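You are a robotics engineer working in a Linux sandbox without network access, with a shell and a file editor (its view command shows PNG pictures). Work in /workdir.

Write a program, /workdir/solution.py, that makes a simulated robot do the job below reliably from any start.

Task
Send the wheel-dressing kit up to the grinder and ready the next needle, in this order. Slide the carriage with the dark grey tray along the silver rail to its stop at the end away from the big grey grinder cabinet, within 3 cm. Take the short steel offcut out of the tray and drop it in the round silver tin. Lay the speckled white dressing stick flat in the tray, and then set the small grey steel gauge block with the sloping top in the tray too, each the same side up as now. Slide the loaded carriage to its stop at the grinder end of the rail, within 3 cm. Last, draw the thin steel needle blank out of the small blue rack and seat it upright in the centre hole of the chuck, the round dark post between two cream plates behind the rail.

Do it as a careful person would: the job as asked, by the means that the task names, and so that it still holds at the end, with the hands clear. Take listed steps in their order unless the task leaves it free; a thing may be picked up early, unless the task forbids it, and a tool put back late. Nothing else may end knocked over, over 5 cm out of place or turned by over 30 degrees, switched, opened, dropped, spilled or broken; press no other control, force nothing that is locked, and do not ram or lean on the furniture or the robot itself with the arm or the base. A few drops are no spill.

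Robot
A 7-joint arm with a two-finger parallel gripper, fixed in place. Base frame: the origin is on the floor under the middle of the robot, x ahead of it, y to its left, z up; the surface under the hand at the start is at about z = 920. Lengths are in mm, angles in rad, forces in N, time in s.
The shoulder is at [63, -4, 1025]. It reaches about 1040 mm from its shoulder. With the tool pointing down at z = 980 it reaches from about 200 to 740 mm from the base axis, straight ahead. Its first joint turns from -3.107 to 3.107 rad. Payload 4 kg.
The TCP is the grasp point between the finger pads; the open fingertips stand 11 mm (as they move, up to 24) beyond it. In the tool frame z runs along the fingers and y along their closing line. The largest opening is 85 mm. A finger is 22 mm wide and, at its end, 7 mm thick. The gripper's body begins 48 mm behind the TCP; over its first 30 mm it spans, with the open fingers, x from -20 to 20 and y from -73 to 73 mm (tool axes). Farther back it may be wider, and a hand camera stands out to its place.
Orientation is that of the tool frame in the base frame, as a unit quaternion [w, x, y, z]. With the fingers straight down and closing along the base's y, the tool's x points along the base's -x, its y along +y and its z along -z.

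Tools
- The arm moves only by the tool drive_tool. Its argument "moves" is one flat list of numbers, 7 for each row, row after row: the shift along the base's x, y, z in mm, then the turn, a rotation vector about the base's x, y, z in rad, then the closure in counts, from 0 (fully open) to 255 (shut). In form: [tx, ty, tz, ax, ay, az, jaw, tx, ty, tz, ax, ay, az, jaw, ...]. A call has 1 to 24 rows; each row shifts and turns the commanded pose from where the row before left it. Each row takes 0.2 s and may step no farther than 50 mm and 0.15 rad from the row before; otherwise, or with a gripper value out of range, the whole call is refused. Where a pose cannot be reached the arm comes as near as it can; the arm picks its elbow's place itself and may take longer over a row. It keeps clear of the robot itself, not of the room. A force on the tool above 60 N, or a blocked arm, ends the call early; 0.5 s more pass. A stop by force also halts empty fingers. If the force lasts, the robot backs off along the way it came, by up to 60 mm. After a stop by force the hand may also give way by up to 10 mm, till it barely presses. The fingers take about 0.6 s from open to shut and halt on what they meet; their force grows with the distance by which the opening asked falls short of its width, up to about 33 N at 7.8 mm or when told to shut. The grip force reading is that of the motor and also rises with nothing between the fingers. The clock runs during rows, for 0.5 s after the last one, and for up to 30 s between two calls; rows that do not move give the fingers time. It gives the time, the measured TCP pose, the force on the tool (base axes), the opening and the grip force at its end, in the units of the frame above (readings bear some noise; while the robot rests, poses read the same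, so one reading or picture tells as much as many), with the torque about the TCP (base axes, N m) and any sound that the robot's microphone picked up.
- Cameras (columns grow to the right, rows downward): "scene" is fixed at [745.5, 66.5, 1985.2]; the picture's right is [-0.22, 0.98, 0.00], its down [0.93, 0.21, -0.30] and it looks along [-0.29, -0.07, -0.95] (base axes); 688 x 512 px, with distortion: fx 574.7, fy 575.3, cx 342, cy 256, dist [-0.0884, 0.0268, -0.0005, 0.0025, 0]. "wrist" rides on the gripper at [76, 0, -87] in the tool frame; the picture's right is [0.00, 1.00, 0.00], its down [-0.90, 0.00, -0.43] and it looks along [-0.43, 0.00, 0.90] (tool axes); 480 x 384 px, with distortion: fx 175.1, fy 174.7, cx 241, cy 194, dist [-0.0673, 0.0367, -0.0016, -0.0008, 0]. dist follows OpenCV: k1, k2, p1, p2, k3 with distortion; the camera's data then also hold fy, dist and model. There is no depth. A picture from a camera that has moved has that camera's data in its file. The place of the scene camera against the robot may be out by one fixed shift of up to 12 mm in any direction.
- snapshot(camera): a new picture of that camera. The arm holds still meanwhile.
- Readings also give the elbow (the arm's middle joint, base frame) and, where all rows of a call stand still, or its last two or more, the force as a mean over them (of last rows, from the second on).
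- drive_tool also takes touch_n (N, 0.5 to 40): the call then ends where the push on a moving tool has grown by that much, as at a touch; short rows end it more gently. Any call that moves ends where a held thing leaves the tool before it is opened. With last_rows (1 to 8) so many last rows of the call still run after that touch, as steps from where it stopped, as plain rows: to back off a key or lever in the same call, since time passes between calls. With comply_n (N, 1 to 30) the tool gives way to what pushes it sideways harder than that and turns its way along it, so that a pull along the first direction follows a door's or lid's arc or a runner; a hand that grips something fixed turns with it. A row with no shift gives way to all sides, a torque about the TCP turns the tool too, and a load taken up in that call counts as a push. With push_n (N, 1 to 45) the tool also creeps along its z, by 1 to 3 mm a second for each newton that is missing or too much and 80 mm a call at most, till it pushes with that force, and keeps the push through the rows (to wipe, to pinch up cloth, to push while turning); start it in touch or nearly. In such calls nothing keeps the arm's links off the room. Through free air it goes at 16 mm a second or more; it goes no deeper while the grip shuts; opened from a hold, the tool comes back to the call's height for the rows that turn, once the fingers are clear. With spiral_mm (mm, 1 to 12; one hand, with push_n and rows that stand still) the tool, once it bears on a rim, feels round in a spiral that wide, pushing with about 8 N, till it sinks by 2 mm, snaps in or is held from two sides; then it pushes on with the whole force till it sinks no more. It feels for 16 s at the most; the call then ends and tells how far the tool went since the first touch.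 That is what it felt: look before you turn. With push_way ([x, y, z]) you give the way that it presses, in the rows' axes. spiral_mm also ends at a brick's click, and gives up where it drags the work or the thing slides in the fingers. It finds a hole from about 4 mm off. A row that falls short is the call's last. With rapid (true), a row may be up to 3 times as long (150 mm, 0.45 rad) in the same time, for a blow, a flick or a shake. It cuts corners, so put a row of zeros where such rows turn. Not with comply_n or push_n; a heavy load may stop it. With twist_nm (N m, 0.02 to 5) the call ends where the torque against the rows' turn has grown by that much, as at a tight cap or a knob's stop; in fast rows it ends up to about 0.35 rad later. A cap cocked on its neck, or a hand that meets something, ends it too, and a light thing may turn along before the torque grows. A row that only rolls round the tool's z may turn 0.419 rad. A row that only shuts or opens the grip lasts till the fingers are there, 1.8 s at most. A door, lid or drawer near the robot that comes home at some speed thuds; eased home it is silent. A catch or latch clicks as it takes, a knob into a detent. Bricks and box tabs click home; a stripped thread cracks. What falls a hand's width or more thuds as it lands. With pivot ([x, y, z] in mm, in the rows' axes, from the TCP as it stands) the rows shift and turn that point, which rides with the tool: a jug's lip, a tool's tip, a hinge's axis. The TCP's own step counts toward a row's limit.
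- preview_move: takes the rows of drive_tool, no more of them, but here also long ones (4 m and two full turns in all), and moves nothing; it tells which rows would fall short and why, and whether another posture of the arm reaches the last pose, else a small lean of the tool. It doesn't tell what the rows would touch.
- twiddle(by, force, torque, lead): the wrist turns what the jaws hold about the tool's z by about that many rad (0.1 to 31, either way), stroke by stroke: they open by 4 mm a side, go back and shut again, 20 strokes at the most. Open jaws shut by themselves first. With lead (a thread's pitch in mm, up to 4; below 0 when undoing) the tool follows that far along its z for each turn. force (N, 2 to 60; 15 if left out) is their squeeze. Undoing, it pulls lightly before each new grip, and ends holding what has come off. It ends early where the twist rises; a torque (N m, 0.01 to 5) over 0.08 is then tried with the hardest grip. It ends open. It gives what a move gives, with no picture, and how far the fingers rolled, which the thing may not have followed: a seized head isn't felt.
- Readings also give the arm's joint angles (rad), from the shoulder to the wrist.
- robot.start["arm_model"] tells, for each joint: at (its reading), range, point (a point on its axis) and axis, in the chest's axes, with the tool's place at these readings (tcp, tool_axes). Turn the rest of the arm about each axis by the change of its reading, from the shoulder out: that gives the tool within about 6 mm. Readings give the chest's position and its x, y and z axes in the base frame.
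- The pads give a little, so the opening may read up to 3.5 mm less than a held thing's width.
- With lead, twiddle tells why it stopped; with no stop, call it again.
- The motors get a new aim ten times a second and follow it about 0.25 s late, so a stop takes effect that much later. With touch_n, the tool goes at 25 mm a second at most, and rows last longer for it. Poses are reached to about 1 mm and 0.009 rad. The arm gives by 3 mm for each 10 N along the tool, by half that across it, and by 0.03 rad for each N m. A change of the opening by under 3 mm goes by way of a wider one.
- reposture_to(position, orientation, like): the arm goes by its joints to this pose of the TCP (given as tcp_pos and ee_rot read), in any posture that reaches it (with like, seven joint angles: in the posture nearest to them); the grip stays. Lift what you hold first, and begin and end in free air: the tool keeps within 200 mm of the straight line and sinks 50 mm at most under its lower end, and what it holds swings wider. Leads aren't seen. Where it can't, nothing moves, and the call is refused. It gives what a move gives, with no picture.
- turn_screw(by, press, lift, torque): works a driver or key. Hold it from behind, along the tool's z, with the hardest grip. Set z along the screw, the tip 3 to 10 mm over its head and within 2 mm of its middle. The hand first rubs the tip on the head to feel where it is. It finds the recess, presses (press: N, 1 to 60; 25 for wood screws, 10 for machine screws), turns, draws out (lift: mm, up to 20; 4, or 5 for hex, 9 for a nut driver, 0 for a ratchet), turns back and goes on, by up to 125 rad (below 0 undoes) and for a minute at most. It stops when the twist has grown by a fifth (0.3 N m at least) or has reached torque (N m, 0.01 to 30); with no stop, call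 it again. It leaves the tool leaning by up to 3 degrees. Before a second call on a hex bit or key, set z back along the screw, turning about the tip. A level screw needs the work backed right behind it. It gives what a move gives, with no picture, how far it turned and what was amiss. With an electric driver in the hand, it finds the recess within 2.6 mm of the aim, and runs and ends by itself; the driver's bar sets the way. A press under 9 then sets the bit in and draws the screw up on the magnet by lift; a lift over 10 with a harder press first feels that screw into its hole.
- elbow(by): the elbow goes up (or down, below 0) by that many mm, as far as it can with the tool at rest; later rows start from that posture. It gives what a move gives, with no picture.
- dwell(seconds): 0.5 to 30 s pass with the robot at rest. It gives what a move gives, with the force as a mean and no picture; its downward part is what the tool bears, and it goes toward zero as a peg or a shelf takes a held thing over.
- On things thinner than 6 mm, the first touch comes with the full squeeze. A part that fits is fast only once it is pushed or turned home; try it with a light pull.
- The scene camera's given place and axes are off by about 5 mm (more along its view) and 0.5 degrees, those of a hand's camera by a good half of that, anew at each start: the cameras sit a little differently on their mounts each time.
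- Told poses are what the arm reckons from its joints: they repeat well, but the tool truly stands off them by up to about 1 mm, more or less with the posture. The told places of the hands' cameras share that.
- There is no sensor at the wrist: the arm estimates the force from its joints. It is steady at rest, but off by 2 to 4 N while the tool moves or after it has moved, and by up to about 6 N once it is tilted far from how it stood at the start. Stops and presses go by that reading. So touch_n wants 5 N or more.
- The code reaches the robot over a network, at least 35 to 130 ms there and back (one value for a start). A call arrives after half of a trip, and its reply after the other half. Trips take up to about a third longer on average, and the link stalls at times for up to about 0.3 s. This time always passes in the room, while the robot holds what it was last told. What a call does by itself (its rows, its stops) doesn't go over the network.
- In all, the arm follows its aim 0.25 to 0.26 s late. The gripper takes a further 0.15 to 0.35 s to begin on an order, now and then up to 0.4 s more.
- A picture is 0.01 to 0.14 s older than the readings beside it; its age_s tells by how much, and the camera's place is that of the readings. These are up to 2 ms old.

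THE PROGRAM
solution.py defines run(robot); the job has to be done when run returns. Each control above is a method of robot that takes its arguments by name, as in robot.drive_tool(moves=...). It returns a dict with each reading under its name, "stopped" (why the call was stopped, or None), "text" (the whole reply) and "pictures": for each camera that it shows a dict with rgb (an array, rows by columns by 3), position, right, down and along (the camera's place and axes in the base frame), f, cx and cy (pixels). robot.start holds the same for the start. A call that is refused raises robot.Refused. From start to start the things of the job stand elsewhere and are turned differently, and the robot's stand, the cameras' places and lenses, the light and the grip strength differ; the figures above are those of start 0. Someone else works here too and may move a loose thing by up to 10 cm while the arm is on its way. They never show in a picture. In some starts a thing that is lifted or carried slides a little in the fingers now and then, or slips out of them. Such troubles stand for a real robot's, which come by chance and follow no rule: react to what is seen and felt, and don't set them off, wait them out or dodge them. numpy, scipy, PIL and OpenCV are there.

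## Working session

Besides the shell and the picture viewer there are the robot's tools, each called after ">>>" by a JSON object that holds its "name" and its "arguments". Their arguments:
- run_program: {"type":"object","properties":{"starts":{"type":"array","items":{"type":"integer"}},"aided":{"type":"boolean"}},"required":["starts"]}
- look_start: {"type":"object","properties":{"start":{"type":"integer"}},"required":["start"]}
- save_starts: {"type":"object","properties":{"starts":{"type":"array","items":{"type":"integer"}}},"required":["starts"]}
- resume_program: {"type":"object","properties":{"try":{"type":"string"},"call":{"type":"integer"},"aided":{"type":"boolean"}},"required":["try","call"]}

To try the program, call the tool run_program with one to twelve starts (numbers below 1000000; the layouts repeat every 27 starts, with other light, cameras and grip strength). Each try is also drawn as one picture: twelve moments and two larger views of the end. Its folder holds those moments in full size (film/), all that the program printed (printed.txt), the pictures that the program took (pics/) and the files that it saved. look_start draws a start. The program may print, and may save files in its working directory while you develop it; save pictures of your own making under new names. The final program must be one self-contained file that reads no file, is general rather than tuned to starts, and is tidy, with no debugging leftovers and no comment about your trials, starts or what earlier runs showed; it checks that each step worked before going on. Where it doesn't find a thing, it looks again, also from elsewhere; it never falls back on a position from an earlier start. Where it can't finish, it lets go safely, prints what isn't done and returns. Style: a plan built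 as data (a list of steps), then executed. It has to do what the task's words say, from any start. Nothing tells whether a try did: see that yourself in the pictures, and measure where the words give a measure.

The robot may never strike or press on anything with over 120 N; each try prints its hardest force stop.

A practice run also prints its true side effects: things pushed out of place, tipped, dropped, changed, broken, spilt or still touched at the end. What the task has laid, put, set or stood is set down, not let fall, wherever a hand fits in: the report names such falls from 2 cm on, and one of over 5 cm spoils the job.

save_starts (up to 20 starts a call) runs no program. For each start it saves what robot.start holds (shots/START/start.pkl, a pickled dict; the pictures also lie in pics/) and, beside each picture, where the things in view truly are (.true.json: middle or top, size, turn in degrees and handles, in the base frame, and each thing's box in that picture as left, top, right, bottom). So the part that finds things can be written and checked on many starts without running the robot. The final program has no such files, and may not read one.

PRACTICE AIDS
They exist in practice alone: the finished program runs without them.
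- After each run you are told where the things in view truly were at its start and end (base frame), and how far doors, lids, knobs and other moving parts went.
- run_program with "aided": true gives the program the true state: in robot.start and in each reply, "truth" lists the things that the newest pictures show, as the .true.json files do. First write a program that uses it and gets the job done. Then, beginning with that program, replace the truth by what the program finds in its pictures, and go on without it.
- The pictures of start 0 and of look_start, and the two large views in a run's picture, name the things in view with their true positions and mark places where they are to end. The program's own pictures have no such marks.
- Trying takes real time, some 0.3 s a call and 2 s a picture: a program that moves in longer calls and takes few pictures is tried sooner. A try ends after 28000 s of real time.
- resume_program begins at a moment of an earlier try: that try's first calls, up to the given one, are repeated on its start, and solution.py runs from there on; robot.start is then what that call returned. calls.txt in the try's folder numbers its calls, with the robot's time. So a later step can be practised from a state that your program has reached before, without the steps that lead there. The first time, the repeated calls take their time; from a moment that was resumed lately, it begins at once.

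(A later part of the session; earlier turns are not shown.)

```bash
cd /workdir && ls && wc -l src/*.py && cat src/00_head.py src/10_geometry.py src/20_camera.py
```

```text
base_x.py
build.py
dev_log.py
dev_truth.py
geo.py
holes.py
holes2.py
kin.py
lib.py
mont.py
o1.txt
o2.txt
pics
runs
shots
solution.py
src
start0
t1.py
t2.py
tab.py
tri.py
v
   64 src/00_head.py
  125 src/10_geometry.py
  113 src/20_camera.py
  259 src/30_find.py
  159 src/40_arm.py
  252 src/50_job.py
  236 src/60_steps.py
 1208 total
"""Send the wheel-dressing kit up to the grinder and seat the next needle.

The job is the list PLAN at the end of this file: each step has an action and a check.
Lengths are in mm, angles in rad, forces in N.
"""
from collections import namedtuple
from itertools import product

import cv2
import numpy as np
from scipy import ndimage
from scipy.optimize import least_squares
from scipy.spatial.transform import Rotation

# ---------------------------------------------------------------- dimensions

BENCH = 920.0

# The machine, in the rail's frame: x across the rail from its middle, away from the
# robot; y along the rail from the chuck, away from the grinder.
RAIL_TOP = BENCH + 32
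RAIL_HALF = 31.0
RAIL_ENDS = (-660.0, 310.0)
AWAY, TO_GRINDER = 1, -1
STOPS = {AWAY: 83.0, TO_GRINDER: -517.0}
TRAY_X = -6.7
TRAY_FLOOR = BENCH + 64
TRAY_RIM = BENCH + 73
TRAY_INNER = np.array([52.0, 114.0])
TRAY_OUTER = np.array([56.0, 118.0])
CHUCK_X = 97.3
CHUCK_TOP = BENCH + 119
BORE_FLOOR = BENCH + 80
PLATE_Y = 55.0
PLATE_TOP = BENCH + 124

# Loose things. `face` is the mean height of the top face.
Shape = namedtuple("Shape", "name length width height face")
RACK = Shape("rack", 100, 40, 45, 45)
TIN = Shape("tin", 80, 80, 50, 50)
STICK = Shape("dressing stick", 150, 25, 25, 25)
CARDS = Shape("card pack", 85, 20, 70, 70)
BLOCK = Shape("gauge block", 60, 30, 24, 18)
OFFCUT = Shape("offcut", 40, 5, 5, 4)
NEEDLE = Shape("needle", 120, 3, 3, 2)
RACK_HOLES = (-36.0, -12.0, 12.0, 36.0)
RACK_DEPTH = 39.0

# The hand, in the tool's frame.
KNUCKLE_HOLES = np.array([[19.5, side * y, z] for side in (-1, 1)
                          for y, z in ((29.58, -57.19), (23.97, -63.78))])
MOUNT_PLAY = np.array([1.7, 1.7, 3.3, 0.005, 0.005, 0.005])
FINGER_HALF = 11.0
FINGER_THICK = 7.0
WIDE_OPEN = 85.0

TRAVEL_Z = BENCH + 185
UP = np.array([0.0, 0.0, 1.0])


class Setback(Exception):
    """A step went wrong; it may be tried again."""


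# ---------------------------------------------------------------- geometry

def unit(vector):
    return vector / np.linalg.norm(vector)


def turn(rotvec):
    return Rotation.from_rotvec(rotvec).as_matrix()


def rotvec(rot):
    return Rotation.from_matrix(rot).as_rotvec()


def heading(yaw):
    return np.array([np.cos(yaw), np.sin(yaw), 0.0])


def wrap(angle, period=2 * np.pi):
    return (angle + period / 2) % period - period / 2


def lattice(*axes):
    return np.stack(np.meshgrid(*axes, indexing="ij"), -1).reshape(-1, len(axes)).astype(float)


def spread(low, high, step):
    return np.linspace(low, high, int(np.ceil(abs(high - low) / step)) + 1)


def at_level(point, z):
    return np.array([point[0], point[1], z], float)


def tool_rot(yaw, pitch=0.0, cant=0.0):
    """Fingers down, the camera towards `yaw`; `pitch` leans the hand to the camera's side."""
    return turn(UP * yaw) @ turn([cant, 0, 0]) @ turn([0, pitch, 0]) @ np.diag([1.0, -1.0, -1.0])


class Frame:
    """A level frame: an origin, and a turn about the vertical."""

    def __init__(self, origin, yaw):
        self.origin = np.array(origin, float)
        self.yaw = float(yaw)
        self.axes = turn(UP * yaw)

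    def to_base(self, local):
        return self.origin + np.asarray(local, float) @ self.axes.T

    def to_local(self, points):
        return (np.asarray(points, float) - self.origin) @ self.axes


class Thing(Frame):
    """A loose thing: the origin is the middle of its foot, x runs along its length."""

    def __init__(self, shape, origin, yaw, score=1.0):
        super().__init__(origin, yaw)
        self.shape = shape
        self.score = score

    def points(self, step=6.0, grow=0.0):
        x, y = self.shape.length / 2 + grow, self.shape.width / 2 + grow
        return self.to_base(lattice(spread(-x, x, step), spread(-y, y, step), [0, self.shape.height]))

    def columns(self):
        shape, top = self.shape, self.origin[2] + self.shape.height
        x, y = shape.length / 2, shape.width / 2
        if shape is TIN:
            return [Column(self, (0, 0), (0, 0), top, x)]
        body = Column(self, (-x, x), (-y, y), top, 9 if shape is CARDS else 0)
        if shape is not RACK:
            return [body]
        needles = Column(self, (RACK_HOLES[0], RACK_HOLES[-1]), (0, 0), top + NEEDLE.length - RACK_DEPTH, 6)
        return [body, needles]


# An obstacle: a rectangle in a frame, grown by `margin`, solid up to `top`.
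Column = namedtuple("Column", "frame xs ys top margin", defaults=[0])
# A level place to search: a rectangle in the rail's frame.
Zone = namedtuple("Zone", "xs ys floor")


def clearance(points, columns):
    """The least distance between the points and the obstacles; below 0 inside one."""
    least = np.inf
    for column in columns:
        limits = np.array([column.xs, column.ys], float)
        out = abs(column.frame.to_local(points)[:, :2] - limits.mean(1)) - np.ptp(limits, axis=1) / 2
        beside = np.linalg.norm(np.maximum(out, 0), axis=1) + np.minimum(out.max(1), 0) - column.margin
        above = points[:, 2] - column.top
        gaps = np.where((beside > 0) & (above > 0), np.hypot(beside, above), np.maximum(beside, above))
        least = min(least, gaps.min())
    return least


def finger_reach(width):
    """How far the fingertips stand beyond the TCP at this opening."""
    return float(np.interp(width, [0, 18, 30, 42, 55, 65, 85], [23.7, 24, 23.3, 22, 20, 17.8, 11]))


def hand_boxes(width):
    """The hand as boxes (x, y and z ranges) in the tool's frame; the first ones are in its camera's view."""
    tip, pad = finger_reach(width), width / 2
    finger = [((-11, 11), (pad, pad + FINGER_THICK), (tip - 40, tip)),
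              ((-9, 9), (pad, pad + 14), (tip - 40, tip - 22)),
              ((-14, 14), (pad, pad + 31), (tip - 62, tip - 42)),
              ((-20, 20), (pad / 2, pad + 14), (-75, tip - 42)),
              ((-14, 14), (pad / 2, pad / 2 + 50), (-75, tip - 62)),
              ((-14, 14), (30, 64 + pad / 5), (-95, tip - 80))]
    mirrored = [(xs, (-ys[1], -ys[0]), zs) for xs, ys, zs in finger]
    palm = [((-17, 17), (-22, 22), (-62, -48)), ((-30, 30), (-40, 40), (-95, -60))]
    behind = [((-42, 42), (-42, 42), (-330, -95)),
              ((40, 92), (-20, 20), (-115, -78)),
              ((40, 85), (-47, 47), (-190, -140))]
    return finger + mirrored + palm, behind


def hand_points(width):
    near, behind = hand_boxes(width)
    return np.vstack([lattice(*[spread(*span, step) for span in box])
                      for boxes, step in ((near, 9), (behind, 16)) for box in boxes])


# ---------------------------------------------------------------- cameras

class View:
    """One picture with its camera; `mount` corrects the told camera pose."""

    def __init__(self, pic, mount=None):
        self.rgb = np.asarray(pic["rgb"], np.float32)
        self.grey = self.rgb.mean(2)
        self.pos = np.array(pic["position"], float)
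        self.axes = np.stack([pic["right"], pic["down"], pic["along"]], 1).astype(float)
        self.focal = np.array([pic["f"], pic.get("fy", pic["f"])], float)
        self.centre = np.array([pic["cx"], pic["cy"]], float)
        self.dist = np.array(pic.get("dist", np.zeros(5)), float)
        self.open = np.ones(self.grey.shape, np.float32)
        if mount is not None:
            self.pos = self.pos + self.axes @ mount[:3]
            self.axes = self.axes @ turn(mount[3:])

    def lens(self, local):
        """Pixels of points given in the camera's axes."""
        depth = np.maximum(local[..., 2], 1e-3)
        x, y = np.clip(local[..., 0] / depth, -9, 9), np.clip(local[..., 1] / depth, -9, 9)
        k1, k2, p1, p2, k3 = self.dist
        r = np.minimum(x * x + y * y, 4.0)
        gain = 1 + r * (k1 + r * (k2 + r * k3))
        u = x * gain + 2 * p1 * x * y + p2 * (r + 2 * x * x)
        v = y * gain + p1 * (r + 2 * y * y) + 2 * p2 * x * y
        return np.stack([u, v], -1) * self.focal + self.centre

    def project(self, points):
        return self.lens((np.asarray(points, float) - self.pos) @ self.axes)

    def ray(self, pixel):
        local = np.append((np.asarray(pixel) - self.centre) / self.focal, 1.0)
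        for _ in range(10):
            local[:2] += (pixel - self.lens(local)) / self.focal
        return unit(self.axes @ local)

    def at_height(self, point, z):
        """Where the line of sight through `point` meets the level z."""
        way = np.asarray(point, float) - self.pos
        return self.pos + way * (z - self.pos[2]) / way[2]

    def sample(self, image, points):
        """The image's values at points in space."""
        return pick_pixels(image, self.project(points))

    def hide(self, points):
        """Mask out the convex body with these points."""
        hull = cv2.convexHull(np.round(self.project(points)).astype(np.int32))
        cv2.fillConvexPoly(self.open, hull, 0)
        cv2.polylines(self.open, [hull], True, 0, 3)

    def sees(self, points):
        uv = self.project(points)
        inside = ((uv > 1) & (uv < np.array(self.grey.shape[::-1]) - 2)).all(-1)
        return inside & (pick_pixels(self.open, uv) > 0.99)

    def tone(self, blur):
        """Log brightness: its differences do not depend on the exposure."""
        return np.log(cv2.GaussianBlur(self.grey, (0, 0), blur) + 8)


def pick_pixels(image, uv):
    flat = uv.reshape(-1, 2)
    values = ndimage.map_coordinates(image, [flat[:, 1], flat[:, 0]], order=1, mode="nearest")
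    return values.reshape(uv.shape[:-1])


def dark_spots(grey, radius, blur):
    """How much darker each pixel is than the whole ring around it, 0 to 1."""
    ring = np.zeros((2 * radius + 1,) * 2, np.uint8)
    cv2.circle(ring, (radius, radius), radius, 1, 1)
    smooth = cv2.GaussianBlur(grey, (0, 0), blur)
    return np.clip(1 - (smooth + 2) / (cv2.erode(smooth, ring) + 2), 0, 1)


def spot_centre(grey, uv, radius):
    """The middle of the dark spot at `uv`, to a fraction of a pixel."""
    rows, cols = np.mgrid[-radius:radius + 1, -radius:radius + 1]
    reach = np.hypot(rows, cols)
    uv = np.array(uv, float)
    for _ in range(4):
        patch = cv2.getRectSubPix(grey, reach.shape, tuple(uv))
        around = np.median(patch[abs(reach - radius) < 0.6])
        depth = max(around - patch[reach < radius / 2].min(), 1.0)
        weight = np.clip((around - patch) / depth - 0.3, 0, 0.4) * (reach < radius) + 1e-9
        uv += np.array([(weight * cols).sum(), (weight * rows).sum()]) / weight.sum()
    return uv


def calibrate_mount(view, tcp, rot):
    """The hand camera's mounting error, from the holes in the open gripper's knuckles."""
    holes = (tcp + KNUCKLE_HOLES @ rot.T - view.pos) @ view.axes
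    shifts = lattice(*[np.arange(-11, 11.1, 0.5)] * 3)
    uv = view.lens(holes - shifts[:, None])
    spots = cv2.dilate(dark_spots(view.grey, 10, 1.4), np.ones((3, 3)))
    last_row = view.grey.shape[0] - 8
    scores = pick_pixels(spots, uv) * (uv[..., 1] < last_row + 6)
    best = np.argmax(scores.sum(1) - 0.002 * (shifts ** 2).sum(1))
    good = (scores[best] > 0.25) & (uv[best, :, 1] < last_row)
    if good.sum() < 2:
        return None
    smooth = cv2.GaussianBlur(view.grey, (0, 0), 1.0)
    seen = np.array([spot_centre(smooth, p, 10) for p in uv[best][good]])

    def misfit(mount):
        pixels = view.lens((holes[good] - mount[:3]) @ turn(mount[3:]))
        return np.r_[(pixels - seen).ravel() / 0.15, mount / MOUNT_PLAY]

    return least_squares(misfit, np.r_[shifts[best], 0, 0, 0], x_scale=MOUNT_PLAY).x
```

```bash
cd /workdir && cat src/30_find.py
```

```text
# ---------------------------------------------------------------- finding things in a picture

def rail_samples(view, frame, xs, ys, image):
    """The image on a grid at the rail's height; NaN where it is not seen."""
    points = frame.to_base(lattice(xs, ys, [RAIL_TOP])).reshape(len(xs), len(ys), 3)
    return np.where(view.sees(points), view.sample(image, points), np.nan)


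def find_rail(view):
    """A frame on the long bright band of the rail's width, or None."""
    tone, xs, ys = view.tone(1.0), np.arange(250.0, 1000, 3), np.arange(-900.0, 900, 15)
    best, most = None, 20
    for yaw in np.radians(np.arange(-40, 40.1, 1.0)):
        grid = rail_samples(view, Frame(np.zeros(3), yaw), xs, ys, tone)
        inside = np.min([np.roll(grid, k, 0) for k in (-9, 0, 9)], 0)
        outside = np.max([np.roll(grid, k, 0) for k in (-13, 15)], 0)
        votes = np.nansum(np.clip(inside - outside, 0, 1.2), 1)
        if votes.max() > most:
            best, most = Frame(heading(yaw) * xs[votes.argmax()], yaw), votes.max()
    return best


def refine_rail(views, rail):
    """Fit the frame to the rail's far edge, as the hand's camera sees it."""
    xs, ys = RAIL_HALF + np.arange(-35, 35, 0.25), spread(RAIL_ENDS[0] + 40, RAIL_ENDS[1] - 40, 6)
    edge = []
    for view in views:
        grid = rail_samples(view, rail, xs, ys, cv2.GaussianBlur(view.grey, (0, 0), 0.7))
        fall = np.nan_to_num(grid[:-12] - grid[12:])
        good = (fall.max(0) > 35) & (abs(ys - rail.to_local(view.pos)[1]) < 200) & ~np.isnan(grid).any(0)
        edge += list(zip(xs[fall.argmax(0) + 6][good], ys[good]))
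    if len(edge) < 30:
        return None
    x, y = np.array(edge).T
    offset, slope = least_squares(lambda line: line[0] + line[1] * y - x, [np.median(x), 0], loss="soft_l1").x
    if np.median(abs(offset + slope * y - x)) > 2:
        return None
    return Frame(rail.to_base([offset - RAIL_HALF, 0, 0]), rail.yaw - np.arctan(slope))


def find_chuck(view, rail, reach):
    """The rail's frame, moved along to the middle of the two cream plates, or None."""
    tone, ys = view.tone(1.0), np.arange(-reach, reach, 1.0)

    def shade(offsets, percent):
        local = lattice(CHUCK_X + np.linspace(-25, 25, 7), offsets, [PLATE_TOP])
        points = rail.to_base(local + ys[:, None, None] * [0, 1, 0])
        return np.percentile(np.where(view.sees(points), view.sample(tone, points), np.nan), percent, axis=1)

    scores = []
    for middle in (-PLATE_Y, PLATE_Y):
        beside = np.fmin(shade([middle - 12], 50), shade([middle + 12], 50))
        scores.append(shade([middle - 4, middle, middle + 4], 15) - beside)
    scores = np.nan_to_num(np.min(scores, 0))
    if scores.max() < 0.6:
        return None
    return Frame(rail.to_base([0, ys[scores.argmax()], 0]), rail.yaw)


def find_tray(view, rail):
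    """Where along the rail the tray's middle is, from the stretch of rail that it hides, or None."""
    ys = np.arange(RAIL_ENDS[0] + 5, RAIL_ENDS[1] - 5, 0.5)
    shade = np.median(rail_samples(view, rail, np.linspace(-15, 20, 5), ys, view.grey), 0)
    eye = rail.to_local(view.pos)
    shade[abs(ys - eye[1]) > 1.3 * (eye[2] - RAIL_TOP)] = np.nan
    if np.isfinite(shade).sum() < 200:
        return None
    dim, bright = np.nanpercentile(shade, [10, 95])
    dark = np.nan_to_num(np.clip((0.6 * dim + 0.4 * bright - shade) / 20, -1, 1))
    total = np.cumsum(dark) * 0.5
    stretch = (eye[2] - RAIL_TOP) / (eye[2] - TRAY_RIM)
    low, high = ys - TRAY_OUTER[1], ys + TRAY_OUTER[1]
    low = np.minimum(low, eye[1] + (low - eye[1]) * stretch)
    high = np.maximum(high, eye[1] + (high - eye[1]) * stretch)

    def darkness(start, end):
        return np.interp(end, ys, total) - np.interp(start, ys, total)

    ends = np.array([darkness(low, low + 12) - darkness(low - 12, low),
                     darkness(high - 12, high) - darkness(high, high + 12)])
    best = np.argmax(darkness(low, high) + ends.sum(0))
    if bright < 1.5 * dim or darkness(low, high)[best] < 50 or ends[:, best].max() < 14:
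        return None
    return ys[best]


def find_bore(view, guess):
    """The mouth of the chuck's centre hole, near `guess`, or None."""
    radius = int(round(4.5 * view.focal[0] / np.linalg.norm(guess - view.pos))) + 1
    offsets = lattice(spread(-8, 8, 0.5), spread(-8, 8, 0.5), [0])
    points = guess + offsets[np.linalg.norm(offsets, axis=1) <= 8]
    scores = view.sample(dark_spots(view.grey, radius, 1.0), points)
    if scores.max() < 0.2:
        return None
    pixel = spot_centre(cv2.GaussianBlur(view.grey, (0, 0), 0.6), view.project(points[scores.argmax()]), radius)
    return view.at_height(view.pos + view.ray(pixel), guess[2])


def outline(shape):
    """The four sides of a shape, each a list of (outward direction, points on it)."""
    if shape is TIN:
        angles = np.arange(32).reshape(4, 8) * np.pi / 16
        return [[(a, heading(a)[None] * shape.width / 2) for a in side] for side in angles]
    x, y = shape.length / 2, shape.width / 2
    along, across = spread(-0.9 * x, 0.9 * x, max(3, x / 7)), spread(-0.6 * y, 0.6 * y, y / 3)
    return [[(0, lattice([x], across, [0]))], [(np.pi, lattice([-x], across, [0]))],
            [(np.pi / 2, lattice(along, [y], [0]))], [(-np.pi / 2, lattice(along, [-y], [0]))]]


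class EdgeMap:
    """A picture's edges, laid on level grids at the heights of a shape's top and foot."""

    def __init__(self, view, image, frame, zone, shape, step):
        self.step = step
        self.border = int(np.hypot(shape.length, shape.width) / 2 / step) + 2
        self.xs, self.ys = np.arange(*zone.xs, step), np.arange(*zone.ys, step)
        xs, ys = (axis[0] + step * np.arange(-self.border, len(axis) + self.border) for axis in (self.xs, self.ys))
        eye = frame.to_local(view.pos)
        self.to_eye = np.float32(np.meshgrid(eye[0] - xs, eye[1] - ys, indexing="ij"))
        slopes = np.gradient(image)
        self.levels = []
        for z in (zone.floor + shape.face, zone.floor):
            points = frame.to_base(lattice(xs, ys, [z])).reshape(len(xs), len(ys), 3)
            uv = view.project(points)
            down, right = (pick_pixels(slope, uv) for slope in slopes)
            rise = right * np.array(np.gradient(uv[..., 0])) + down * np.array(np.gradient(uv[..., 1]))
            seen = view.sees(points)
            rise *= seen * np.hypot(down, right) / (np.hypot(*rise) + 1e-9)
            self.levels.append((np.float32(rise), np.float32(seen)))

    def falling(self, angle):
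        """How clearly the picture darkens towards `angle`, 0 to 1, and where that can be seen."""
        c, s = float(np.cos(angle)), float(np.sin(angle))
        top, foot = (-(c * x + s * y) - abs(c * y - s * x) for (x, y), _ in self.levels)
        facing = c * self.to_eye[0] + s * self.to_eye[1] > 0
        fall = np.maximum(np.maximum(top, foot * facing), 0)
        return fall / (fall + 0.06), self.levels[0][1]

    def shifted(self, grid, offset):
        i, j = self.border + np.round(offset[:2] / self.step).astype(int)
        return grid[i:i + len(self.xs), j:j + len(self.ys)]

    def match(self, shape, yaw, blind):
        """How well the outline fits at each place, 0 to 1; `blind` sides may be out of sight."""
        weakness, hidden, axes = 0, 0, turn(UP * yaw)
        for side in outline(shape):
            clear, seen, count = 0, 0, 0
            for angle, points in side:
                fall, visible = self.falling(angle + yaw)
                for offset in points @ axes.T:
                    clear = clear + self.shifted(fall, offset)
                    seen = seen + self.shifted(visible, offset)
                    count += 1
            shown = seen > 0.3 * count
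            weakness = weakness + shown * (seen + 0.5) / (clear + 0.02 * count)
            hidden = hidden + ~shown
        return (hidden <= blind) * (4 - hidden) / np.maximum(weakness, 1)


def best_fit(view, image, rail, zone, shape, step, yaws, blind):
    edges = EdgeMap(view, image, rail, zone, shape, step)
    best = None
    for yaw in [0.0] if shape is TIN else yaws:
        scores = edges.match(shape, yaw, blind)
        i, j = np.unravel_index(scores.argmax(), scores.shape)
        if best is None or scores[i, j] > best.score:
            best = Thing(shape, rail.to_base([edges.xs[i], edges.ys[j], zone.floor]), rail.yaw + yaw, scores[i, j])
    return best


def zone_around(rail, point, reach):
    x, y, z = rail.to_local(point)
    return Zone((x - reach, x + reach), (y - reach, y + reach), z)


def visible_part(view, rail, zone):
    """The part of the zone that the view shows from not too far aside, or None."""
    local = lattice(spread(*zone.xs, 10), spread(*zone.ys, 10), [zone.floor])
    way = rail.to_base(local) - view.pos
    local = local[view.sees(rail.to_base(local)) & (np.hypot(way[:, 0], way[:, 1]) < -1.3 * way[:, 2])]
    if len(local) == 0 or np.ptp(local[:, :2], axis=0).min() < 5:
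        return None
    return Zone(*zip(local.min(0)[:2], local.max(0)[:2]), zone.floor)


def blueness(view):
    smooth = cv2.GaussianBlur(view.rgb, (0, 0), 0.8)
    return np.clip(smooth[..., 2] - 1.35 * smooth[..., 0], 0, None) / 50


def speckled(view, thing):
    face = thing.to_base(lattice(spread(-65, 65, 1), spread(-7, 7, 1), [thing.shape.face]))
    shade = view.sample(view.grey, face[view.sees(face)])
    return len(shade) > 0 and np.ptp(np.percentile(shade, [15, 85])) > 0.06 * np.median(shade)


def find_thing(view, rail, zone, shape, least=0.55, blind=0):
    """The best fitting thing of this shape in the zone, or None."""
    zone = visible_part(view, rail, zone)
    if zone is None:
        return None
    image = blueness(view) if shape is RACK else view.tone(0.8)
    step = min(1.5, shape.width / 6)
    twist = 3.5 * step / shape.length
    rough = best_fit(view, image, rail, zone, shape, step, np.arange(0, np.pi, twist), blind)
    yaws = rough.yaw - rail.yaw + twist * np.linspace(-1, 1, 11)
    thing = best_fit(view, image, rail, zone_around(rail, rough.origin, 3), shape, 0.4, yaws, blind)
    return thing if thing.score > least and (shape is not STICK or speckled(view, thing)) else None


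def ridge(view, points, axis):
    """How much a needle through the points would differ in colour from both its sides, 0 to 1."""
    aside = np.cross(points - view.pos, axis)
    aside *= 3.6 / np.linalg.norm(aside, axis=-1, keepdims=True)
    smooth = np.log(cv2.GaussianBlur(view.rgb, (0, 0), 0.7) + 15)
    middle, left, right = (np.stack([view.sample(smooth[..., c], points + k * aside) for c in range(3)], -1)
                           for k in (0, -1, 1))
    contrast = np.sqrt(np.maximum(((middle - left) * (middle - right)).mean(-1), 0))
    return view.sees(points) * contrast / (contrast + 0.25)


def find_upright(views, mouths):
    """The needle that stands in one of these holes: (hole, place at its mouth, way up, score)."""
    heights = np.arange(6.0, 79, 1.5)[:, None]
    leans = lattice(spread(-0.066, 0.066, 0.006), spread(-0.066, 0.066, 0.006), [0])
    best = None
    for mouth in mouths:
        starts = mouth + leans * RACK_DEPTH / 2
        points = starts[:, None] + heights * (leans + UP)[:, None]
        scores = np.mean([ridge(view, points, UP).mean(1) for view in views], 0)
        k = scores.argmax()
        if best is None or scores[k] > best[3]:
            best = mouth, starts[k], unit(leans[k] + UP), scores[k]
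    return best


def find_tip(view, tip, axis):
    """The line of sight to the end of the held needle, seen dark against the rail, or None."""
    sight = unit(tip - view.pos)
    aside = unit(np.cross(sight, axis))
    along = np.cross(aside, sight)
    ups, sides = np.arange(-14, 16, 0.2), np.arange(-14, 14, 0.2)
    points = tip + ups[:, None, None] * along + sides[:, None] * aside
    shade = view.sample(cv2.GaussianBlur(view.grey, (0, 0), 0.6), points)
    behind = np.median(shade, axis=1, keepdims=True)
    on_rail = behind[:, 0] > 0.7 * behind.max()
    dark = np.clip(1 - shade / behind, 0, 1) * on_rail[:, None]
    depth = ndimage.uniform_filter1d(dark, 9, axis=1).max(1)
    if depth.max() < 0.3:
        return None
    rows = np.flatnonzero(depth > 0.5 * np.median(depth[depth > 0.6 * depth.max()]))
    if len(rows) < 15 or rows[0] < 5 or not on_rail[rows[0] - 5]:
        return None
    profile = dark[rows[5:30]].mean(0)
    weight = np.clip(profile - 0.3 * profile.max(), 0, None)
    rounding = NEEDLE.width / 2 * abs(sight @ axis) * 0.9
    return tip + (ups[rows[0]] + rounding) * along + (weight @ sides) / weight.sum() * aside
```

```bash
cd /workdir && cat src/40_arm.py
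```

```text
# ---------------------------------------------------------------- the arm

class Arm:
    """Moves, grip and pictures, on top of the robot's controls."""

    def __init__(self, robot):
        self.robot = robot
        self.reading = start = robot.start
        self.jaw = 0
        self.held = None
        self.mount = None
        joints = np.array(start["arm_model"]["point"], float)
        self.shoulder = np.array(start["chest position"]) + at_level(joints[0], joints[1][2])
        self.upper = np.linalg.norm(joints[3] - joints[1])
        self.fore = np.linalg.norm(joints[5] - joints[3])
        self.hand = np.linalg.norm(start["arm_model"]["tcp"] - joints[5])
        self.eye = self.rot.T @ (np.array(start["pictures"]["wrist"]["position"]) - self.pos)

    @property
    def pos(self):
        return np.array(self.reading["tcp_pos"], float)

    @property
    def rot(self):
        return Rotation.from_quat(np.roll(self.reading["ee_rot"], -1)).as_matrix()

    @property
    def width(self):
        return float(self.reading["width"])

    def bearing(self, pos):
        return np.arctan2(pos[1] - self.shoulder[1], pos[0] - self.shoulder[0])

    def posture(self, pos, rot):
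        """The joint angles that give this pose with the elbow up, or None if it is too far or near."""
        wrist = pos - self.hand * rot[:, 2] - self.shoulder
        out = np.hypot(wrist[0], wrist[1])
        cosine = (wrist @ wrist - self.upper ** 2 - self.fore ** 2) / (2 * self.upper * self.fore)
        if abs(cosine) > 1 or out < 90:
            return None
        bend = np.arccos(cosine)
        lift = np.arctan2(out, wrist[2]) - np.arctan2(self.fore * np.sin(bend), self.upper + self.fore * cosine)
        swivel = np.arctan2(wrist[1], wrist[0])
        side = heading(swivel + np.pi / 2)
        forearm = turn(side * (lift + bend)) @ UP
        hinge = unit(np.cross(forearm, rot[:, 2]))
        twist = np.arctan2(np.cross(hinge, side) @ forearm, hinge @ side)
        roll = np.arctan2(rot[:, 0] @ hinge, -rot[:, 1] @ hinge)
        return np.array([swivel, lift, 0.0, bend, twist, np.arccos(forearm @ rot[:, 2]), roll])

    def reaches(self, pos, rot):
        q = self.posture(pos, rot)
        return q is not None and 0.3 < q[3] < 2.45 and q[5] < 1.97 and abs(q[6]) < 2.85

    def leaned(self, pos, rot):
        """`rot`, with the fingers swung outwards as far as it takes to reach `pos`."""
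        axis = heading(self.bearing(pos) - np.pi / 2)
        for lean in np.arange(0, 0.9, 0.04):
            if self.reaches(pos, turn(axis * lean) @ rot):
                return turn(axis * lean) @ rot
        return rot

    def attitude(self, pos, rot):
        """The tool's lean (two numbers) and roll, as seen along the arm."""
        local = turn(-UP * self.bearing(pos)) @ rot @ tool_rot(0).T
        lean = np.cross(UP, local[:, 2]) / np.sinc(np.arccos(min(local[2, 2], 1.0)) / np.pi)
        rest = turn(-lean) @ local
        return np.array([lean[0], lean[1], np.arctan2(rest[1, 0], rest[0, 0])])

    def line(self, start, end, step=40.0):
        """Poses a row apart on a straight line; the wrist rolls the way that its joint allows."""
        first, last = self.attitude(*start), self.attitude(*end)
        count = max(1, int(np.ceil(np.linalg.norm(end[0] - start[0]) / step)))
        while True:
            poses = []
            for part in np.linspace(0, 1, count + 1):
                pos = start[0] + part * (end[0] - start[0])
                lean_x, lean_y, roll = first + part * (last - first)
                poses.append((pos, turn(UP * self.bearing(pos)) @ turn([lean_x, lean_y, 0]) @ tool_rot(roll)))
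            if all(np.linalg.norm(rotvec(b[1] @ a[1].T)) < 0.145 for a, b in zip(poses, poses[1:])):
                return poses
            count += 1 + count // 8

    def drive(self, steps, **options):
        """Run rows (shift and turn); True if something stopped them."""
        for first in range(0, len(steps), 24):
            moves = [float(value) for step in steps[first:first + 24] for value in (*step, self.jaw)]
            self.reading = self.robot.drive_tool(moves=moves, **options)
            self.check_hold()
            if self.reading["stopped"]:
                return True
        return False

    def check_hold(self):
        if self.held and self.width < self.held.width * 0.5:
            name, self.held = self.held.shape.name, None
            raise Setback(f"the {name} slipped out of the fingers")

    def follow(self, *waypoints, step=40.0):
        """Go through the poses on straight lines."""
        steps, start = [], (self.pos, self.rot)
        for end in waypoints:
            poses = self.line(start, end, step)
            steps += [np.r_[b[0] - a[0], rotvec(b[1] @ a[1].T)] for a, b in zip(poses, poses[1:])]
            steps.append(np.zeros(6))
            start = end
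        if self.drive(steps) or np.linalg.norm(self.pos - start[0]) > 8:
            raise Setback("the arm did not get where it was sent")

    def shift(self, delta, step=25.0, touch=None):
        """Move without turning; with `touch`, end at a touch. True if it ended early."""
        count = max(1, int(np.ceil(np.linalg.norm(delta) / step)))
        options = {"touch_n": touch} if touch else {}
        return self.drive([np.r_[np.asarray(delta) / count, 0, 0, 0]] * count, **options)

    def lower(self, z, step=5.0, touch=8.0):
        """Go down to the height z; True if something is in the way, felt twice."""
        while self.shift(UP * (z - self.pos[2]), step, touch):
            height = self.pos[2]
            if height < z + 0.5:
                break
            if self.shift(UP * max(z - height, -6.0), 1.0, touch) and height - self.pos[2] < 2:
                return True
        return self.pos[2] > z + 1.5

    def open_to(self, width):
        self.held = None
        self.jaw = round(float(np.interp(width, [0, 1, 18, 42, 64.8, WIDE_OPEN], [255, 248, 200, 130, 60, 0])))
        if abs(self.width - width) > 1:
            self.drive([np.zeros(6)] * 3)

    def shut(self):
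        self.jaw = 255
        self.drive([np.zeros(6)] * 4)

    def unwind(self, pos, rot):
        """Go by the joints to this pose, with the elbow up."""
        self.reading = self.robot.reposture_to(
            position=pos.tolist(), orientation=np.roll(Rotation.from_matrix(rot).as_quat(), 1).tolist(),
            like=self.posture(pos, rot).tolist())

    def raise_elbow(self):
        wrist = self.pos - self.hand * self.rot[:, 2]
        aside = (np.array(self.reading["elbow"]) - self.shoulder) @ heading(self.bearing(wrist) + np.pi / 2)
        if abs(aside) > 75:
            self.reading = self.robot.elbow(by=100)
            self.check_hold()

    def scene_view(self):
        return View(self.robot.snapshot(camera="scene")["pictures"]["scene"])

    def hand_view(self):
        """A picture from the hand, with the gripper masked out."""
        view = View(self.robot.snapshot(camera="wrist")["pictures"]["wrist"], self.mount)
        for box in hand_boxes(self.width)[0]:
            view.hide(self.pos + lattice(*[spread(*span, 15) for span in box]) @ self.rot.T)
        return view
```

```bash
cd /workdir && cat src/50_job.py
```

```text
# ---------------------------------------------------------------- looking, moving and gripping

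BENCH_ZONE = Zone((-325, -55), (-640, 520), BENCH)
CARDS_ZONE = Zone((-290, -90), (370, 580), BENCH)
STATIONS = (-370, -30, 310)
HOVER = 45.0

# How a thing sits in the hand: the gripped width, and the tool's pose in the thing's frame.
Hold = namedtuple("Hold", "shape width pos rot")
Grasp = namedtuple("Grasp", "pos rot opening hold")


class Job:
    """What is known of the bench, and the skills that the steps are made of."""

    def __init__(self, robot):
        self.arm = Arm(robot)
        self.rail = None
        self.tray = None
        self.things = {}

    # -- obstacles and travel

    def tray_frame(self):
        return Frame(self.rail.to_base([TRAY_X, self.tray, TRAY_FLOOR]), self.rail.yaw)

    def tray_zone(self):
        x, y = TRAY_INNER
        return Zone((TRAY_X - x, TRAY_X + x), (self.tray - y, self.tray + y), TRAY_FLOOR)

    def tray_walls(self):
        (x, y), (far_x, far_y), frame = TRAY_INNER, TRAY_OUTER, self.tray_frame()
        return [Column(frame, xs, ys, TRAY_RIM) for side in (-1, 1) for xs, ys in
                (((side * x, side * far_x), (-far_y, far_y)), ((-far_x, far_x), (side * y, side * far_y)))]

    def obstacles(self, floor=BENCH, without=None):
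        """Everything that stands higher than `floor`."""
        columns = [Column(self.rail, *part) for part in (
            ((-55, -31), (-450, 330), BENCH + 27),      # cable chain
            ((-33, 33), RAIL_ENDS, RAIL_TOP),           # rail
            ((-42, 42), (310, 460), BENCH + 62),        # end block and motor
            ((55, 140), (-66, 66), PLATE_TOP),          # chuck and plates
            ((58, 200), (90, 330), BENCH + 110),        # index wheel
            ((60, 185), (-285, -95), BENCH + 290),      # stack of pallets
            ((0, 400), (455, 900), BENCH + 400),        # housing
            ((-400, 400), (-1200, -680), BENCH + 900))]  # grinder
        if self.tray is not None:
            x, y = TRAY_OUTER
            columns += self.tray_walls() + [Column(self.tray_frame(), (-x, x), (-y, y), TRAY_FLOOR)]
        for shape, thing in self.things.items():
            if shape is not without:
                columns += thing.columns()
        return [column for column in columns if column.top > floor + 1]

    def travel(self, pos, rot, height=TRAVEL_Z):
        """Go to a pose: straight if that is short and clear, else up, across and down."""
        arm = self.arm
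        step = 25.0 if arm.held else 40.0
        if not arm.held and np.linalg.norm((pos - arm.pos)[:2]) < 130:
            hand = hand_points(arm.width)
            swept = np.vstack([p + hand @ r.T for p, r in arm.line((arm.pos, arm.rot), (pos, rot), 20)])
            if clearance(swept, self.obstacles()) > 14:
                return arm.follow((pos, rot))
        ends = [(at_level(p, max(p[2], height)), r) for p, r in ((arm.pos, arm.rot), (pos, rot))]
        up, over = ((p, arm.leaned(p, r)) for p, r in ends)
        arm.follow(*([up, over] if arm.pos[2] < height - 3 else [over]), step=step)
        arm.raise_elbow()
        if pos[2] < height or np.linalg.norm(pos - arm.pos) > 3:
            arm.follow((pos, rot), step=step)

    # -- looking

    def look_down(self, point, z=TRAVEL_Z, rot=None):
        """Bring the hand's camera over a point and take a picture."""
        arm = self.arm
        if rot is None:
            roll = np.clip(arm.attitude(arm.pos, arm.rot)[2], -1.2, 1.2)
            rot = tool_rot(arm.bearing(point) + roll, 0.12)
        for _ in range(3):
            pos = at_level(point - rot @ arm.eye, z)
            rot = arm.leaned(pos, rot)
        self.travel(pos, rot)
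        return arm.hand_view()

    def spot(self, view):
        """The things that a picture shows on the bench."""
        found = {}
        for shape in (RACK, TIN, STICK, BLOCK, CARDS):
            thing = find_thing(view, self.rail, CARDS_ZONE if shape is CARDS else BENCH_ZONE, shape)
            if thing:
                found[shape] = thing
                view.hide(thing.points(30, 1))
        return found

    def search(self, view, shape, least=0.55):
        """Look for a thing on the bench, in the tray and on the rail; note what else is on the bench."""
        found = self.spot(view)
        if view.pos[2] < BENCH + 450:
            self.things.update(found)
        for other in (STICK, BLOCK):
            if other is not shape and other in self.things and other not in found:
                view.hide(self.things[other].points(30, 1))
        zones = [self.tray_zone(), Zone((-45, 35), RAIL_ENDS, RAIL_TOP)] + [BENCH_ZONE] * (shape not in found)
        things = [found.get(shape)] + [find_thing(view, self.rail, zone, shape, least) for zone in zones]
        return max(filter(None, things), key=lambda thing: thing.score, default=None)

    def guesses(self, shape):
        """Places where a thing may be, the likeliest first."""
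        if shape in self.things:
            yield self.things[shape].origin
        thing = self.search(self.arm.scene_view(), shape, 0.45)
        if thing:
            yield thing.origin
        for y in STATIONS:
            thing = self.search(self.station_view(y), shape, 0.45)
            if thing:
                yield thing.origin

    def station_view(self, y):
        return self.look_down(self.rail.to_base([-130, y, 0]), BENCH + 245, tool_rot(self.rail.yaw + np.pi / 2, 0.2))

    def locate(self, shape):
        """Find a thing and measure it from straight above."""
        for guess in self.guesses(shape):
            z = max(guess[2] + 65, BENCH + 125) if shape is OFFCUT and guess[2] > RAIL_TOP else TRAVEL_Z
            for aside in ([0, 0, 0], [-45, 25, 0], [35, -35, 0], [0, 0, 0]):
                view = self.look_down(guess + aside, z)
                thing = self.search(view, shape)
                if thing:
                    self.things[shape], guess = thing, thing.origin
                    if np.linalg.norm((guess - view.pos)[:2]) < 70:
                        return thing
        self.things.pop(shape, None)
        raise Setback(f"the {shape.name} is nowhere to be seen")

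    def locate_tray(self, way):
        """Measure where the tray is, from above the end that is pushed to send it that way."""
        rot = tool_rot(self.rail.yaw + way * np.pi / 2)
        for _ in range(3):
            view = self.look_down(self.rail.to_base([-45, self.tray - way * 80, 0]), rot=rot)
            expected, seen = self.tray, find_tray(view, self.rail)
            if seen is not None and abs(seen - expected) < 30:
                self.tray = seen
                return view
            if seen is None:
                seen = find_tray(self.station_view(-170), self.rail)
            self.tray = expected if seen is None else seen
        raise Setback("the tray cannot be made out")

    # -- gripping and setting down

    def plan_grasp(self, thing):
        """The plainest grasp that the arm reaches and that keeps the hand clear of the rest."""
        shape = thing.shape
        others = [column for column in self.obstacles(thing.origin[2], shape)
                  if clearance(thing.origin[None], [column]) < 260]
        ways = [(0, shape.width, shape.length)] + [(np.pi / 2, shape.length, shape.width)] * (shape.length < 65)
        options = []
        for (yaw, width, length), flip, part, pitch, cant, spare in product(
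                ways, (0, np.pi), np.linspace(-0.24, 0.24, 7), np.linspace(-0.6, 0.6, 9),
                np.linspace(-0.24, 0.24, 5), (18, 10)):
            roll = wrap(thing.yaw + yaw + flip - self.arm.bearing(thing.origin))
            cost = 3 * yaw + 12 * abs(part) + 5 * abs(pitch) + 30 * abs(cant) + (18 - spare) / 5 + 0.2 * abs(roll)
            options.append((cost, yaw + flip, width, part * length, pitch, cant, width + spare))
        best, lowest = None, np.inf
        for cost, yaw, width, offset, pitch, cant, opening in sorted(options):
            if cost >= lowest:
                break
            rot, tip = tool_rot(yaw, pitch, cant), finger_reach(width)
            rise = 2.5 + FINGER_HALF * abs(np.sin(pitch)) + (opening / 2 + FINGER_THICK) * abs(np.sin(cant))
            pad = heading(yaw) * offset + UP * (rise - 7 * rot[2, 2])
            pos, rot = thing.to_base(pad - (tip - 7) * rot[:, 2]), thing.axes @ rot
            if not (self.arm.reaches(pos, rot) and self.arm.reaches(pos + UP * HOVER, rot)):
                continue
            hand = pos + hand_points(opening) @ rot.T
            gap = clearance(hand, others)
            cost += max(0, 14 - gap) ** 2 / 8
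            if gap > 1 and cost < lowest and clearance(hand, thing.columns()) > 1:
                level = tool_rot(yaw, pitch)
                hold = Hold(shape, width, pad - (tip - 7) * level[:, 2], level)
                best, lowest = Grasp(pos, rot, opening, hold), cost
        if best is None:
            raise Setback(f"the hand does not fit around the {shape.name}")
        return best

    def pick(self, shape):
        arm, thing, before = self.arm, self.locate(shape), None
        for _ in range(4):
            grasp = self.plan_grasp(thing)
            arm.open_to(grasp.opening)
            self.travel(grasp.pos + UP * HOVER, grasp.rot)
            seen = find_thing(arm.hand_view(), self.rail, zone_around(self.rail, thing.origin, 12), shape, 0.35, 1)
            if any(other and np.linalg.norm(other.origin - thing.origin) < 6
                   and abs(wrap(other.yaw - thing.yaw, np.pi)) < 0.12 for other in (seen, before)):
                break
            before, thing = thing, self.locate(shape)
        else:
            raise Setback(f"the {shape.name} does not stay put")
        if shape is OFFCUT:
            arm.lower(grasp.pos[2] + 6)
            arm.shift(-UP * 14, 1.0, touch=6)
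            if abs(arm.pos[2] - grasp.pos[2] + 2.5) > 3.5:
                raise Setback("the fingers did not come down beside the offcut")
            arm.shift(UP * 0.8)
        elif arm.lower(grasp.pos[2]) and arm.pos[2] > grasp.pos[2] + 4:
            raise Setback(f"the fingers met something beside the {shape.name}")
        self.close_on(grasp.hold)
        del self.things[shape]
        arm.shift(UP * HOVER, 12)

    def close_on(self, hold):
        self.arm.shut()
        if not max(hold.width - 5, 0.4) < self.arm.width < hold.width + 3:
            raise Setback(f"the fingers did not close on the {hold.shape.name}")
        self.arm.held = hold._replace(width=self.arm.width)

    def plan_place(self, wish):
        """A place in the tray for the held thing, near `wish`, with room for it and for the hand."""
        hold, tray = self.arm.held, self.tray_frame()
        others = [column for column in self.obstacles(TRAY_FLOOR) if clearance(tray.origin[None], [column]) < 300]
        hand = hand_points(hold.width + 11)
        best, lowest = None, np.inf
        for x, y, yaw in product(np.arange(-24, 25, 6), np.arange(-90, 91, 10), np.arange(4) * np.pi / 2):
            thing = Thing(hold.shape, tray.to_base([x, y, 0]), tray.yaw + yaw)
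            pos, rot = thing.to_base(hold.pos), thing.axes @ hold.rot
            room = min(self.margin_in_tray(thing), clearance(thing.points(), others))
            cost = (max(0, 18 - room) ** 2 / 20 + np.hypot(x - wish[0], y - wish[1]) / 20
                    + 0.1 * abs(self.arm.attitude(pos, rot)[2]))
            if room < 3 or cost >= lowest or not all(self.arm.reaches(pos + UP * z, rot) for z in (0, HOVER)):
                continue
            gap = clearance(pos + hand @ rot.T, others)
            cost += max(0, 12 - gap) ** 2 / 8
            if gap > 1 and cost < lowest:
                best, lowest = thing, cost
        if best is None:
            raise Setback(f"there is no room in the tray for the {hold.shape.name}")
        return best

    def margin_in_tray(self, thing):
        return (TRAY_INNER - abs(self.tray_frame().to_local(thing.points())[:, :2])).min()

    def set_down(self, thing):
        """Lower the held thing until it bears at that place, and let go."""
        arm, hold = self.arm, self.arm.held
        pos, rot = thing.to_base(hold.pos), thing.axes @ hold.rot
        self.travel(pos + UP * HOVER, rot)
        arm.lower(pos[2] + 6) or arm.lower(pos[2] - 6, 1.5, 7)
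        self.things[thing.shape] = thing
        arm.open_to(arm.width + 11)
        arm.shift(UP * HOVER, 15)
```

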